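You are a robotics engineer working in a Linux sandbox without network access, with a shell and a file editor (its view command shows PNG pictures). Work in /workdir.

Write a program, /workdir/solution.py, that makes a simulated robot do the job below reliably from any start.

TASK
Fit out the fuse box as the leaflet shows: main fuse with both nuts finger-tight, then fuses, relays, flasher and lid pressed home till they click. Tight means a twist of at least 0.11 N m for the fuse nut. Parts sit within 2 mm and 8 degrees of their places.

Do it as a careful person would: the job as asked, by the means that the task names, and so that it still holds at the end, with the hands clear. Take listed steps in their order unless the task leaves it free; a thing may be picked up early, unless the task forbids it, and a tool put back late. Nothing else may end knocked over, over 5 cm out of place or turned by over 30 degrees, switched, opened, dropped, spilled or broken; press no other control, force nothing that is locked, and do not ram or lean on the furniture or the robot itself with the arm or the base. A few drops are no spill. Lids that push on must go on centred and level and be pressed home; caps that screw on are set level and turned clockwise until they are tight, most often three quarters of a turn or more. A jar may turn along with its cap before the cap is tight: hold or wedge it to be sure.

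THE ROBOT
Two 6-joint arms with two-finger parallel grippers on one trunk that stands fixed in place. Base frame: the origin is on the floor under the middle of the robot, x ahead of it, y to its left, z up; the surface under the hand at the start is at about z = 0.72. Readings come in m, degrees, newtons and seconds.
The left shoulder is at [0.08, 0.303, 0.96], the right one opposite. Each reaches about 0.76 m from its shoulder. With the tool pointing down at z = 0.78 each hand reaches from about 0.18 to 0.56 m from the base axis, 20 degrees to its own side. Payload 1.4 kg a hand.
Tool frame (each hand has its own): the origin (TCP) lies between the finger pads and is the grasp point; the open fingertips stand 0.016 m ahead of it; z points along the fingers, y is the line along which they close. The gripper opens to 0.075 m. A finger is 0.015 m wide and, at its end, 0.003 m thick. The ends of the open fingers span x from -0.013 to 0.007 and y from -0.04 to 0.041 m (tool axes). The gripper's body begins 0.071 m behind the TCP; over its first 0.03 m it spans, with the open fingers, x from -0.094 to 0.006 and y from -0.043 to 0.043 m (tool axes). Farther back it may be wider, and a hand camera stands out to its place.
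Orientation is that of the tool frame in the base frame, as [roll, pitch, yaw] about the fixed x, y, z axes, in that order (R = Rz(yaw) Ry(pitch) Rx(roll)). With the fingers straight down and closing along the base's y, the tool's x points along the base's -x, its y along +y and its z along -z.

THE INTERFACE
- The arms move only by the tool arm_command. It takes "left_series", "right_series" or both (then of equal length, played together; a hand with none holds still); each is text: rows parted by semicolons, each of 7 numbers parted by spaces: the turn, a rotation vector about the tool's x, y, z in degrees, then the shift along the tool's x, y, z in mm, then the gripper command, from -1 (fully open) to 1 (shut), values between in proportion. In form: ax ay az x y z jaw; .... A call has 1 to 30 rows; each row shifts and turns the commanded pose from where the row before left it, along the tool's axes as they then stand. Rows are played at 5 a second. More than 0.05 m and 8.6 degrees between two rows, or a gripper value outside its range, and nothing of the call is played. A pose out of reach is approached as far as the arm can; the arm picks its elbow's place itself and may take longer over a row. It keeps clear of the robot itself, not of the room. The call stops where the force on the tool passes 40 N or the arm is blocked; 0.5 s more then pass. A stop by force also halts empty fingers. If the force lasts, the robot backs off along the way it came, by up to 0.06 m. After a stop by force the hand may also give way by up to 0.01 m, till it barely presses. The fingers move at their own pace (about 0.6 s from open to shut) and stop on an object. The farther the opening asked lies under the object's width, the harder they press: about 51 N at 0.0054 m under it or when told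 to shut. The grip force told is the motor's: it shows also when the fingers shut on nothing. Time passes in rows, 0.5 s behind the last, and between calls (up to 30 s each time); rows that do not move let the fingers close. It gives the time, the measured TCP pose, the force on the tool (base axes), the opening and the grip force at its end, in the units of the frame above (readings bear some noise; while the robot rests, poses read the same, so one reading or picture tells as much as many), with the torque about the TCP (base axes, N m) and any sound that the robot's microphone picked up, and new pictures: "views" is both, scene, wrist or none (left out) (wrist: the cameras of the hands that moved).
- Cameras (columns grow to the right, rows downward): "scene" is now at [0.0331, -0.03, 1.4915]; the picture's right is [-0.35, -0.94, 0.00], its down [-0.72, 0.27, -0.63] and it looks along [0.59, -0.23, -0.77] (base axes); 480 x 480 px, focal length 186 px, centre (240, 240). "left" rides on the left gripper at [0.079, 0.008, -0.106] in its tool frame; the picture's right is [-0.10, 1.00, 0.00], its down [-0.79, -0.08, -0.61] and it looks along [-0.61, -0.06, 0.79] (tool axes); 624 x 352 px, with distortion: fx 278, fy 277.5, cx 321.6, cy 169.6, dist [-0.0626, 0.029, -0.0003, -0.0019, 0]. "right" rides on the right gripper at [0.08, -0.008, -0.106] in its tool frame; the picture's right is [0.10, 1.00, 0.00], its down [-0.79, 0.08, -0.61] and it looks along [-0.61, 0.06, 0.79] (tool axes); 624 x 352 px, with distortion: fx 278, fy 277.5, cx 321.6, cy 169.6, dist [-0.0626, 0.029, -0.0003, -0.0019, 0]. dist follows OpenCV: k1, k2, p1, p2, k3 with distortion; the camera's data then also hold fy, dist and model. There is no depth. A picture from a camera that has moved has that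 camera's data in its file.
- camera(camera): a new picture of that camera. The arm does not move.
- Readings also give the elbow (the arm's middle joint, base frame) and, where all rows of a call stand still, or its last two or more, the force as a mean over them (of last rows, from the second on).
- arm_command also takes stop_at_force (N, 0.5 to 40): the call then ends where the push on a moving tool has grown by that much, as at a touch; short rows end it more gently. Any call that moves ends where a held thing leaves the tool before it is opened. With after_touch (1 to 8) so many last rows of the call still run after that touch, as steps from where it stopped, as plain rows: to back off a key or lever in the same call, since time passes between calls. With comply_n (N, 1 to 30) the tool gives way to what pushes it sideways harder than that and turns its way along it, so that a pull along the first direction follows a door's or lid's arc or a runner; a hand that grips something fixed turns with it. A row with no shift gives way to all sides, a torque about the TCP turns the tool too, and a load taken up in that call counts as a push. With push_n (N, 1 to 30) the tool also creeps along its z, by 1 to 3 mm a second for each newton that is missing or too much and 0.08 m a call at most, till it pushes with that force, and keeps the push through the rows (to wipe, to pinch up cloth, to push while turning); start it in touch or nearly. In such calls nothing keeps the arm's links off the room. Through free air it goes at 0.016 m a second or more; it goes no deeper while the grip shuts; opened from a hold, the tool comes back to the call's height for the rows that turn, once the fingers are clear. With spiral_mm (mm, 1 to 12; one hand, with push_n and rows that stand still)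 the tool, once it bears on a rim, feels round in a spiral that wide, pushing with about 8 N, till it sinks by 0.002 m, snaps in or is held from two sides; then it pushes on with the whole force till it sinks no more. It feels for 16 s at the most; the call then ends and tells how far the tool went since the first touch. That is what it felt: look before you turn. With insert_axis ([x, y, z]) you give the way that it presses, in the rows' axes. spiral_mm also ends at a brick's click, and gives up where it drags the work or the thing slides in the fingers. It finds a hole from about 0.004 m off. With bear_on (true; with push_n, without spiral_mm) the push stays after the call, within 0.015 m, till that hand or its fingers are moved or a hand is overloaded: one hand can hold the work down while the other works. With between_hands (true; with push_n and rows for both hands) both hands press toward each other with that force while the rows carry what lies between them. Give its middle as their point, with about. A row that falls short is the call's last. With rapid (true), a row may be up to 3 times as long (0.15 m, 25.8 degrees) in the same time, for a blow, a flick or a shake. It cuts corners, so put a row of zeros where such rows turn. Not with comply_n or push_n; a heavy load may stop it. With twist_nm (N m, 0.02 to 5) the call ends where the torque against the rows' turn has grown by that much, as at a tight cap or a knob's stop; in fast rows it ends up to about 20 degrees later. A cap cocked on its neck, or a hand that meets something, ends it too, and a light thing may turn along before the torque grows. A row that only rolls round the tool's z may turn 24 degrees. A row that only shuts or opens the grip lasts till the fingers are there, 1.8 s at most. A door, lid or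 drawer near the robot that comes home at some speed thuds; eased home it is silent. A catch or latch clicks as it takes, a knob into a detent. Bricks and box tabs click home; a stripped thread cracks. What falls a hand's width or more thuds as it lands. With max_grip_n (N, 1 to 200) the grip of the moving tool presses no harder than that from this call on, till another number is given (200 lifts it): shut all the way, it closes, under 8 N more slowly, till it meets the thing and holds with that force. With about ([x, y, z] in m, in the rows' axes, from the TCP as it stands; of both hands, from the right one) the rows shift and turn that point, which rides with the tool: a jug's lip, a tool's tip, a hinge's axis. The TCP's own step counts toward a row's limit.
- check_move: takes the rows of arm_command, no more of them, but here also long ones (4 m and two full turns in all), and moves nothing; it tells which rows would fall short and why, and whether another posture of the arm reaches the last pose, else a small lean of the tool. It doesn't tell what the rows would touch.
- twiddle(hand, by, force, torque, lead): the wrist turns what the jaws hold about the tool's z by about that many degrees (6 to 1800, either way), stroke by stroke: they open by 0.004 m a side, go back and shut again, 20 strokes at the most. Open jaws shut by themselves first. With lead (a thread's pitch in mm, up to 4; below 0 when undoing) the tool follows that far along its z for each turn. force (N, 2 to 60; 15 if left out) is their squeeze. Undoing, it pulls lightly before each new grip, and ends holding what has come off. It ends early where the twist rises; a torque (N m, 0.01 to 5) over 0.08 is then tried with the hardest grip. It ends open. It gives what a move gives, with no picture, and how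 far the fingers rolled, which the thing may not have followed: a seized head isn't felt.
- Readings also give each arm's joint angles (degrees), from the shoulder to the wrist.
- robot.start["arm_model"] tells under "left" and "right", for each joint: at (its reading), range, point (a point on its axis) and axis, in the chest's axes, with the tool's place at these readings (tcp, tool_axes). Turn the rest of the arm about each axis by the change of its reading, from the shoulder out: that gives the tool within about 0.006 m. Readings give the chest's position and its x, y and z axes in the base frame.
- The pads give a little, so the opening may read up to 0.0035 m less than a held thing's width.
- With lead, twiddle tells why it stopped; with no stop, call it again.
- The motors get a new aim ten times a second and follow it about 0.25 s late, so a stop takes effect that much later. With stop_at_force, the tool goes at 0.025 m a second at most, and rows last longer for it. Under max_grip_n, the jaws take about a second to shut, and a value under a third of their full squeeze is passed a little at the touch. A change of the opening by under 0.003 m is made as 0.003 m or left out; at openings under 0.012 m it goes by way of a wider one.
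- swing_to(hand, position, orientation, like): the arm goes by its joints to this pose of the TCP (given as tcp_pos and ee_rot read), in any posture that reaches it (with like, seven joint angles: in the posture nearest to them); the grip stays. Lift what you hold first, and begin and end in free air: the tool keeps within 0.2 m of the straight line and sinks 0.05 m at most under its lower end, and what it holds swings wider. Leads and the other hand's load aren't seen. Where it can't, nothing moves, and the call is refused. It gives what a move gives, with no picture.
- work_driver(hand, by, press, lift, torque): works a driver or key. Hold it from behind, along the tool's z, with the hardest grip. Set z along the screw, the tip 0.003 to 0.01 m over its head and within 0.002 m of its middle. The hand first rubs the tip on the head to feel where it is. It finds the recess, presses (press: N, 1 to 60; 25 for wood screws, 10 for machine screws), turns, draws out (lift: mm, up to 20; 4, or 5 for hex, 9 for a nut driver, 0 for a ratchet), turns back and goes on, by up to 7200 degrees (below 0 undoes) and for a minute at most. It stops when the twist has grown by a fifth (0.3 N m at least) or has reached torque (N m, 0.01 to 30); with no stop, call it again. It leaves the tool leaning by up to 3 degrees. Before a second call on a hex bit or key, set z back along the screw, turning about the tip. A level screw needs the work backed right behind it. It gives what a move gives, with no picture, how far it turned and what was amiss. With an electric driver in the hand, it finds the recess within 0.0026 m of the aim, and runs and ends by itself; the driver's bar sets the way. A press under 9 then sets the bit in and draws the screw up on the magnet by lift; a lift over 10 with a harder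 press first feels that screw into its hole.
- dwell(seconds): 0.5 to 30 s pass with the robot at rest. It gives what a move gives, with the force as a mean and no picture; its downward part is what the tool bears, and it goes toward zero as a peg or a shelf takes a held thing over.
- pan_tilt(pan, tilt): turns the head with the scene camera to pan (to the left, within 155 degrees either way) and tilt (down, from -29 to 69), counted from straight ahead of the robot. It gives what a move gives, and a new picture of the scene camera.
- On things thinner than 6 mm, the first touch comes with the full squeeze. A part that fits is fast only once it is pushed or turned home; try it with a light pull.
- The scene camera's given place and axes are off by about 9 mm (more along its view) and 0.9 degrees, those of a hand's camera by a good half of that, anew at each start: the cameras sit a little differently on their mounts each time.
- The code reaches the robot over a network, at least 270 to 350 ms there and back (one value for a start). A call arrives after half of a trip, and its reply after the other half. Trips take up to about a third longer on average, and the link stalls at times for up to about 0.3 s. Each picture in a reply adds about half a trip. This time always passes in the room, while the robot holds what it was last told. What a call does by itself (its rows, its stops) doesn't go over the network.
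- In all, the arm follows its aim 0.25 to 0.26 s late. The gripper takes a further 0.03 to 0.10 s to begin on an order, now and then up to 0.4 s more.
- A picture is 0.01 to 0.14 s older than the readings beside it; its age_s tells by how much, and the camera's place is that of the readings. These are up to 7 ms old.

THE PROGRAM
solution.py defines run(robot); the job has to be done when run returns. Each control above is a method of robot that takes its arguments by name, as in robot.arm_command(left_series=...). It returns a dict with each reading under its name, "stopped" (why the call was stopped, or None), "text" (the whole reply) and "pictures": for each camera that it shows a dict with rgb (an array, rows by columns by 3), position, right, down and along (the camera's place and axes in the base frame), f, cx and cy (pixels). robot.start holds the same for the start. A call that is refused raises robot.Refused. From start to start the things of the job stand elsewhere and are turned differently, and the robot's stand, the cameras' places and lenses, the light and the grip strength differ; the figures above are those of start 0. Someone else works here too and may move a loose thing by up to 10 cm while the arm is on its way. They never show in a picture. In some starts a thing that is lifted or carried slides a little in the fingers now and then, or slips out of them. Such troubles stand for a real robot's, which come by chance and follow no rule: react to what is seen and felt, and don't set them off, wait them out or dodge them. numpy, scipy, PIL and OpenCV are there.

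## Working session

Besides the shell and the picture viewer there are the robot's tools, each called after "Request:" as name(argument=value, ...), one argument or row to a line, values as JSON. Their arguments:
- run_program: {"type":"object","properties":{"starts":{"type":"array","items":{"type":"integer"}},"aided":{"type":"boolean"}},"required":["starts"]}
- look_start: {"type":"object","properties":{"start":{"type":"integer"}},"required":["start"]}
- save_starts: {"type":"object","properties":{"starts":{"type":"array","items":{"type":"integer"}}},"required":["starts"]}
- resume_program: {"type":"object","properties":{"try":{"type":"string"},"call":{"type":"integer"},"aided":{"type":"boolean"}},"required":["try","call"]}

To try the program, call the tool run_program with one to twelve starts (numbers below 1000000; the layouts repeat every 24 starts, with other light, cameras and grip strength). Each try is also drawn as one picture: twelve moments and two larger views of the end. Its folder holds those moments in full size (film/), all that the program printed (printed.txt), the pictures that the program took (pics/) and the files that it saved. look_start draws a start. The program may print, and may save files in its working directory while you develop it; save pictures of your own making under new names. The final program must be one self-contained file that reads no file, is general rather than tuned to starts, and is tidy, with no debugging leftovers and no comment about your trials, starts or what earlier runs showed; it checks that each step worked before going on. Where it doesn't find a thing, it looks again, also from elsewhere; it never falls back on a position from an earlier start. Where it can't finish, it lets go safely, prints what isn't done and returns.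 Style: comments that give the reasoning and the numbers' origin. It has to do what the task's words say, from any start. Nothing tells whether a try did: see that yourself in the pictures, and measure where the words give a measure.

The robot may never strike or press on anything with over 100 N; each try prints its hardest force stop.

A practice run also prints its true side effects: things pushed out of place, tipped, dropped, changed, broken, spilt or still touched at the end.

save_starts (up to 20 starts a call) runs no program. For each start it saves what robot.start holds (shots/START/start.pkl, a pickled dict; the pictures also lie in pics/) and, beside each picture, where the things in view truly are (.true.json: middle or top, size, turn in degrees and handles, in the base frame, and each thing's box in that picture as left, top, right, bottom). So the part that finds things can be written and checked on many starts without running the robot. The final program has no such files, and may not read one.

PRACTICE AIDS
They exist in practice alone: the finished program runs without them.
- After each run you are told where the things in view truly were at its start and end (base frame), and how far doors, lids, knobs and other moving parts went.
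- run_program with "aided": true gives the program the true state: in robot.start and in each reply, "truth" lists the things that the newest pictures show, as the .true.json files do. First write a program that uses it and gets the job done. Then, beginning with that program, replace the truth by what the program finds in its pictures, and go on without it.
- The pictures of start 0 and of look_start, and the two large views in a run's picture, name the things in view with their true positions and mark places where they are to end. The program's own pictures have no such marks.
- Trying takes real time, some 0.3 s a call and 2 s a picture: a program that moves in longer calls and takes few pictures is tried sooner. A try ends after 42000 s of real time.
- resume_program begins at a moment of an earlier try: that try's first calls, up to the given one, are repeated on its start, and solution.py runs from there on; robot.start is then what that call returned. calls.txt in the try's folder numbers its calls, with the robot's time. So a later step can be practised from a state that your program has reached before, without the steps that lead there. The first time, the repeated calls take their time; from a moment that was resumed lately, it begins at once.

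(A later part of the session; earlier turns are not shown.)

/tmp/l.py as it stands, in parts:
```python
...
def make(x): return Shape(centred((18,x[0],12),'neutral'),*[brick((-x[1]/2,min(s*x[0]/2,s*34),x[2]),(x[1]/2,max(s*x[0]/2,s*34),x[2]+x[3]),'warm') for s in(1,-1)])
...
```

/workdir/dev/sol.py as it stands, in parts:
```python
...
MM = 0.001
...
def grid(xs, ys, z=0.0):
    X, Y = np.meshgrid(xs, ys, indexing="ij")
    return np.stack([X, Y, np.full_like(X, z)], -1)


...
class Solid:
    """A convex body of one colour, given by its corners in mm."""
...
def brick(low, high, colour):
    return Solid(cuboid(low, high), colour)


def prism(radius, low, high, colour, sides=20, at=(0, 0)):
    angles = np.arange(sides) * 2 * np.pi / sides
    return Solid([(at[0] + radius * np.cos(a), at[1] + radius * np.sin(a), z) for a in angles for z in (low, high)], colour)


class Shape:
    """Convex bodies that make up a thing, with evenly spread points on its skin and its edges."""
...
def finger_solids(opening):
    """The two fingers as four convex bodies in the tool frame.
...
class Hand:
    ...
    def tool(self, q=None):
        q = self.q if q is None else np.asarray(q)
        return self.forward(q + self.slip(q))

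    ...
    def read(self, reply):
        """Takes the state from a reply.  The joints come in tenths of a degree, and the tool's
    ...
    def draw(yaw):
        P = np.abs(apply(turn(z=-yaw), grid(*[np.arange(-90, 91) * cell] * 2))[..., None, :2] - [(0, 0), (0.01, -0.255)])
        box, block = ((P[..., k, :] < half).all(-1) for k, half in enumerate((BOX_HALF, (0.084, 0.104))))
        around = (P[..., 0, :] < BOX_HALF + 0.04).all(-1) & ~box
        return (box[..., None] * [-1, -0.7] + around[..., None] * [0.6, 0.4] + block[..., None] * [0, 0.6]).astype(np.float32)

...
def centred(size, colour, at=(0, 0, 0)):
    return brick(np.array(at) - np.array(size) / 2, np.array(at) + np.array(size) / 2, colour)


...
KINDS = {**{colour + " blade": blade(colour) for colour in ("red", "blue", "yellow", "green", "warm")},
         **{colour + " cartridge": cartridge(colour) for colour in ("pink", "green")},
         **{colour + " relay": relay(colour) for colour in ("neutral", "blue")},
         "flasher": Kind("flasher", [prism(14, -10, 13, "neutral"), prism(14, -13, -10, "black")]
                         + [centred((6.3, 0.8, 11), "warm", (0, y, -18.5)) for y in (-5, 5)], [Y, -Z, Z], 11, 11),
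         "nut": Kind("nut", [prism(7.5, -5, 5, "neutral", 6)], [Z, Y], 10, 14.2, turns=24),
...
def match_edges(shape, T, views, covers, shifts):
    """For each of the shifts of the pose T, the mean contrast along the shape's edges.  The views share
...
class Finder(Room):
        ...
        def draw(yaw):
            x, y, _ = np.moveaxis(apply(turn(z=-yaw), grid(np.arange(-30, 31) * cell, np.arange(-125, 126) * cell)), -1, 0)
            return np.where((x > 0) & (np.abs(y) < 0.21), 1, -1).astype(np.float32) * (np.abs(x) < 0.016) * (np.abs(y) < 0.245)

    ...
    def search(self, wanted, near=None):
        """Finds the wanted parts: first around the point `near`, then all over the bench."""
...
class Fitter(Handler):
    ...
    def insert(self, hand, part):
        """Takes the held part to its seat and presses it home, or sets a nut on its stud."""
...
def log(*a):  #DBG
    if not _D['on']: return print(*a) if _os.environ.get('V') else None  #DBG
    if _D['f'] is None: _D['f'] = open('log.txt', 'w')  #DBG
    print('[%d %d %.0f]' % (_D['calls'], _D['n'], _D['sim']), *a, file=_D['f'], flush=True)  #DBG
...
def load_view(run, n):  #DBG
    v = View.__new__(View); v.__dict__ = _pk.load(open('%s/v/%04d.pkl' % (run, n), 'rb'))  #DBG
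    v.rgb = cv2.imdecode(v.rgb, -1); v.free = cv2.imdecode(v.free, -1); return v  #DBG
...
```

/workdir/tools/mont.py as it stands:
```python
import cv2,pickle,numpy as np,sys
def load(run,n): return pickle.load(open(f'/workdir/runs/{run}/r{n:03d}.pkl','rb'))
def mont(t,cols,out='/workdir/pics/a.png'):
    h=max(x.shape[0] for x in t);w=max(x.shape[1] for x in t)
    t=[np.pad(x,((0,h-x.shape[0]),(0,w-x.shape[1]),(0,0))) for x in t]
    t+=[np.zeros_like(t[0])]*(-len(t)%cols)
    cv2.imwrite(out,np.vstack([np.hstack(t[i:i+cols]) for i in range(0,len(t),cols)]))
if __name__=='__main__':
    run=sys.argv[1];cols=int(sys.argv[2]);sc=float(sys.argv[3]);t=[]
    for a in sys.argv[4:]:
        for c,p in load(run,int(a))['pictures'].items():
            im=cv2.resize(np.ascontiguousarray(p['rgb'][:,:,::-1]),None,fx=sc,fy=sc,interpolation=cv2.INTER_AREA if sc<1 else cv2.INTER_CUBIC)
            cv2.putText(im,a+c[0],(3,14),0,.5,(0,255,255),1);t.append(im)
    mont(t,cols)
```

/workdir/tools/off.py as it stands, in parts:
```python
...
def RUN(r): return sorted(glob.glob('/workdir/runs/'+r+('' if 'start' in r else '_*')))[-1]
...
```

View /workdir/pics/a.png

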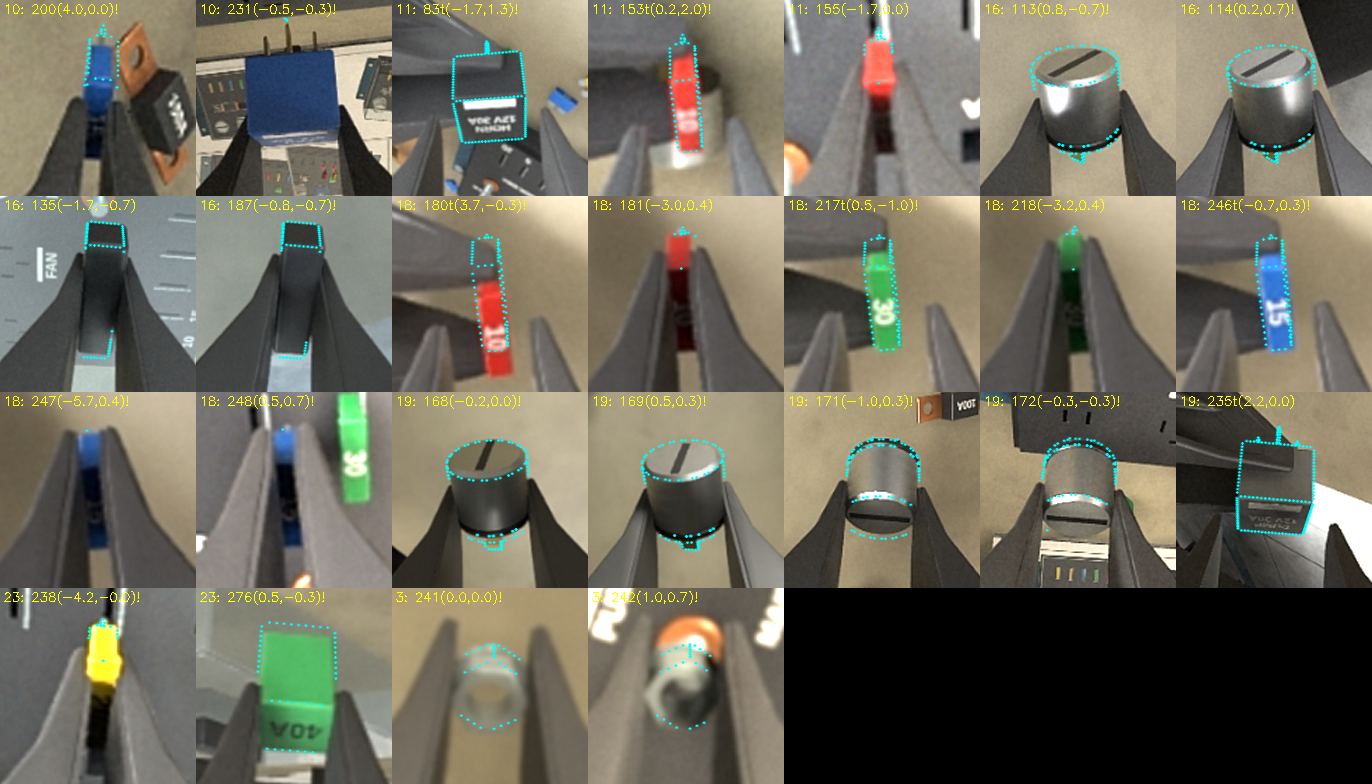

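```bash
cd /workdir && tools/ed <<'E'
sub('s6','score += 2 * (right - wrong) / area','score += 6 * (right - wrong) / area')
E
cat > tools/tdim.py <<'E'
import sys;sys.path.insert(0,'/workdir/tools')
from off import *
D={}
for s in (10,11,12,16,18,19,23,3):
    run=RUN('033_start%d'%s); L=open(run+'/log.txt').read()
    for f in sorted(glob.glob(run+'/h/*.pkl')):
        n=int(f[-8:-4]); k,T,H=pickle.load(open(f,'rb'))
        if re.search(r'\[\d+ %d \d+\] gauge'%(n+1),L): continue
        v=load_view(run,n); v.free[:]=1
        D.setdefault(KINDS[k].name,[]).append((T,v,[(Solid(c/MM,None),t) for t,op,_ in H for c in finger_solids(op+1.5*MM)]))
d=grid(np.arange(-2.5,2.6,.25),np.arange(-1,1.1,.33)).reshape(-1,3)*MM
def sc(name,solids): return np.mean([match_edges(Shape(solids,False),T,[v],c,d@v.tool[:3,:3].T).max() for T,v,c in D[name]])
def fit(name,make,x):
    x=np.array(x,float); b=sc(name,make(*x)); print(name,len(D[name]),'%.3f'%b,end=' -> ')
    for st in (1.5,.7,.35,.35):
        for i in range(len(x)):
            for s in (st,-st):
                y=x.copy(); y[i]+=s; c=sc(name,make(*y))
                if c>b: b,x=c,y; break
    print('%.3f'%b,x)
fit('flasher',lambda r,z,r2,z2:[prism(r,z,13,'n'),prism(r2,z2,z,'b')],[14,-10,13.5,-13])
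fit('lid',lambda a,b,c:[centred((a,b,c),'n')],[13,50,16])
fit('relay',lambda a,c:[centred((a,a,c),'n')],[28,25])
fit('cartridge',lambda a,b,c:[centred((a,b,c),'n')],[12,14,22])
fit('main',lambda a,b,c,w,l:[centred((a,b,c),'n',(0,0,c/2-6))]+[brick((-w/2,min(s*b/2,s*l),-6),(w/2,max(s*b/2,s*l),-4.5),'w') for s in (1,-1)],[18,26,12,16,34])
E
python3 tools/tdim.py; grep -h "shut" runs/033*/log.txt | awk '{printf "%s:%.1f\n",$7*1000,$6*1000}' | sort -n | tr '\n' ' '
```

```text
flasher 12 3.269 -> 5.1:3.6 5.1:3.6 5.1:3.8 5.1:3.8 5.1:3.8 5.1:3.9 5.1:4.0 5.1:4.0 12:11.1 12:13.5 12:13.8 12:13.8 12:13.8 13:12.0 13:12.0 13:12.1 13:12.1 13:14.0 14:12.7 14:12.9 14:13.2 14:13.3 18:17.2 18:17.2 18:17.2 18:17.2 18.8:17.4 19.1:17.7 19.1:17.7 19.1:17.7 19.1:17.7 19.1:17.7 19.1:17.7 19.1:17.8 19.1:17.8 19.1:17.8 19.1:17.8 19.1:17.8 19.1:17.8 19.1:17.8 19.1:18.0 19.1:22.0 22:20.8 26:25.1 27.8:25.5 27.9:25.5 27.9:26.4 28:25.5 28:25.8 28:26.7 28:27.0 28:27.0 28:27.0 28:27.3 28:27.3 28:27.3 28:27.4 28:27.4 36:35.2 50:49.5 50:49.5 50:49.6 50:50.7 Traceback (most recent call last):
  File "/workdir/tools/tdim.py", line 21, in <module>
    fit('flasher',lambda r,z,r2,z2:[prism(r,z,13,'n'),prism(r2,z2,z,'b')],[14,-10,13.5,-13])
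    ~~~^^^^^^^^^^^^^^^^^^^^^^^^^^^^^^^^^^^^^^^^^^^^^^^^^^^^^^^^^^^^^^^^^^^^^^^^^^^^^^^^^^^^^
  File "/workdir/tools/tdim.py", line 18, in fit
    y=x.copy(); y[i]+=s; c=sc(name,make(*y))
                                   ~~~~^^^^
  File "/workdir/tools/tdim.py", line 21, in <lambda>
    fit('flasher',lambda r,z,r2,z2:[prism(r,z,13,'n'),prism(r2,z2,z,'b')],[14,-10,13.5,-13])
                                                      ~~~~~^^^^^^^^^^^^^
  File "/workdir/dev/sol.py", line 226, in prism
    return Solid([(at[0] + radius * np.cos(a), at[1] + radius * np.sin(a), z) for a in angles for z in (low, high)], colour)
  File "/workdir/dev/sol.py", line 203, in __init__
    hull = ConvexHull(self.corners)
  File "scipy/spatial/_qhull.pyx", line 2492, in scipy.spatial._qhull.ConvexHull.__init__
  File "scipy/spatial/_qhull.pyx", line 356, in scipy.spatial._qhull._Qhull.__init__
scipy.spatial._qhull.QhullError: QH6154 Qhull precision error: Initial simplex is flat (facet 1 is coplanar with the interior point)

While executing:  | qhull i Qt
Options selected for Qhull 2020.2.r 2020/08/31:
  run-id 1622687624  incidence  Qtriangulate  _pre-merge  _zero-centrum
  _max-width 0.024  Error-roundoff 1.7e-17  _one-merge 1.2e-16
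  _near-inside 5.8e-16  Visible-distance 3.3e-17  U-max-coplanar 3.3e-17
  Width-outside 6.7e-17  _wide-facet 2e-16  _maxoutside 1.3e-16

The input to qhull appears to be less than 3 dimensional, or a
computation has overflowed.

Qhull could not construct a clearly convex simplex from points:
- p10(v4): 7.3e-19 0.012 -0.011
- p30(v3): -2.2e-18 -0.012 -0.011
- p0(v2): 0.012     0 -0.011
- p20(v1): -0.012 1.5e-18 -0.011

The center point is coplanar with a facet, or a vertex is coplanar
with a neighboring facet.  The maximum round off error for
computing distances is 1.7e-17.  The center point, facets and distances
to the center point are as follows:

center point -4.337e-19 3.674e-19  -0.0115

facet p30 p0 p20 distance=    0
facet p10 p0 p20 distance=    0
facet p10 p30 p20 distance=    0
facet p10 p30 p0 distance=    0

These points either have a maximum or minimum x-coordinate, or
they maximize the determinant for k coordinates.  Trial points
are first selected from points that maximize a coordinate.

The min and max coordinates for each dimension are:
  0:    -0.012     0.012  difference= 0.024
  1:    -0.012     0.012  difference= 0.024
  2:   -0.0115  -2.225e-308  difference= 0.0115

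If the input should be full dimensional, you have several options that
may determine an initial simplex:
  - use 'QJ'  to joggle the input and make it full dimensional
  - use 'QbB' to scale the points to the unit cube
  - use 'QR0' to randomly rotate the input for different maximum points
  - use 'Qs'  to search all points for the initial simplex
  - use 'En'  to specify a maximum roundoff error less than 1.7e-17.
  - trace execution with 'T3' to see the determinant for each point.

If the input is lower dimensional:
  - use 'QJ' to joggle the input and make it full dimensional
  - use 'Qbk:0Bk:0' to delete coordinate k from the input.  You should
    pick the coordinate with the least range.  The hull will have the
    correct topology.
  - determine the flat containing the points, rotate the points
    into a coordinate plane, and delete the other coordinates.
  - add one or more points to make the input full dimensional.
```

```bash
cd /workdir && python3 - <<'E'
s=open('tools/tdim.py').read()
s=s.replace("lambda r,z,r2,z2:[prism(r,z,13,'n'),prism(r2,z2,z,'b')],[14,-10,13.5,-13]","lambda r,z,r2,z2:[prism(r,z,13,'n'),prism(r2,z2,z,'b')],[14,-10,13.5,-13.01]").replace("[13,50,16]","[15,50,16]")
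s=s.replace("fit('lid'","fit('flasher',lambda r,z:[prism(r,z,13,'n')],[14,-12])\nfit('lid'")
open('tools/tdim.py','w').write(s)
E
python3 tools/tdim.py 2>&1 | tail -7; python3 - <<'E'
import sys;sys.path.insert(0,'/workdir/tools')
from off import *
ims=[]
for s,ns in ((16,(113,114,116,134)),(19,(168,169,171,266)),(11,(176,)),(12,(81,114,145))):
  run=RUN('033_start%d'%s)
  for n in ns:
    v=load_view(run,n); k,T,H=pickle.load(open(run+'/h/%04d.pkl'%n,'rb')); v.free[:]=0
    z=120 if k in('lid','main') else 50 if k=='nut' else 90
    ims.append(draw(v,[(KINDS[k].opaque,T)],size=z,zoom=320.01/z,text='%d: %d'%(s,n)))
mont(ims,4)
E
```

```text
flasher 12 3.266 -> 3.968 [ 13.2  -11.85  12.7  -12.66]
flasher 12 3.178 -> 3.846 [ 13.2 -12.1]
lid 13 2.758 -> 4.042 [13.5 49.2 13.8]
relay 18 3.486 -> 4.027 [27.2 24.3]
cartridge 12 3.319 -> 3.669 [11.2  13.65 21.3 ]
main 8 3.243 -> 3.457 [17.2  25.3  11.55 16.   34.  ]
```

View /workdir/pics/a.png

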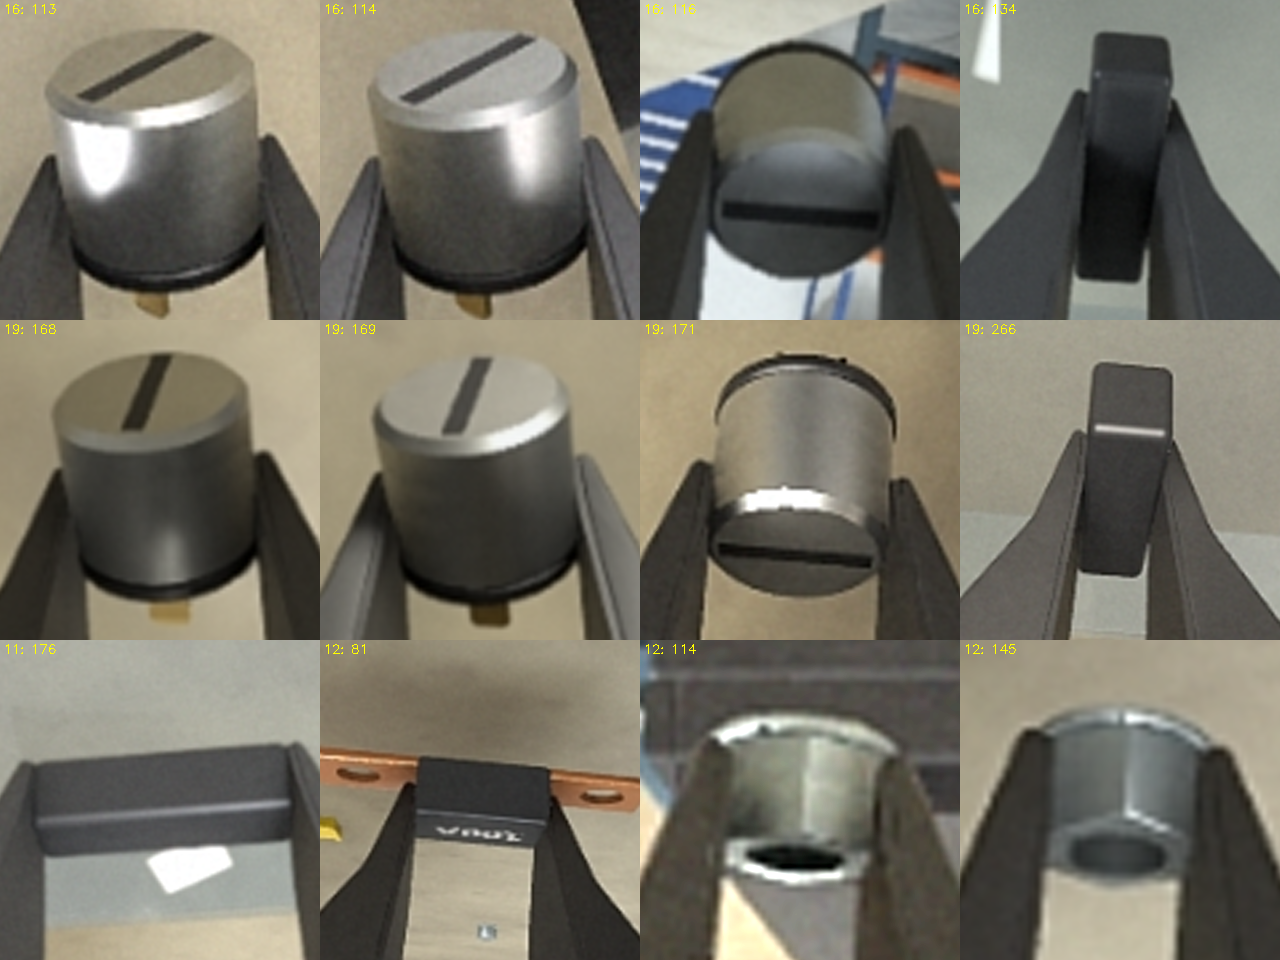

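```bash
cd /workdir && wc -l src/*.py && cat tools/ed tools/build
```

```text
    60 src/dbg.py
   193 src/s1_geom.py
    74 src/s1h_shape.py
   365 src/s2_arm.py
   144 src/s3_box.py
   150 src/s3k_kinds.py
    49 src/s4_cal.py
   237 src/s4v_vision.py
   208 src/s5_room.py
   262 src/s6_find.py
   231 src/s7_plan.py
   163 src/s8_work.py
   234 src/s9_fit.py
  2370 total
#!/bin/bash
# python from stdin with sub()/cut(), then build
cd /workdir; (echo "import sys;sys.path.insert(0,'tools');from sub import *"; cat) | python3 - && tools/build "$@"
#!/bin/bash
# tools/build [extra.py ...]  -> solution.py (debug);  tools/build final -> stripped
cd /workdir; export LC_ALL=C
if [ "$1" = final ]; then cat $(ls src/s[0-9]*.py | sort) | grep -v '#DBG$' > solution.py
else cat $(ls src/s[0-9]*.py | sort) src/dbg.py > dev/sol.py; cat dev/sol.py "$@" > solution.py; fi
```

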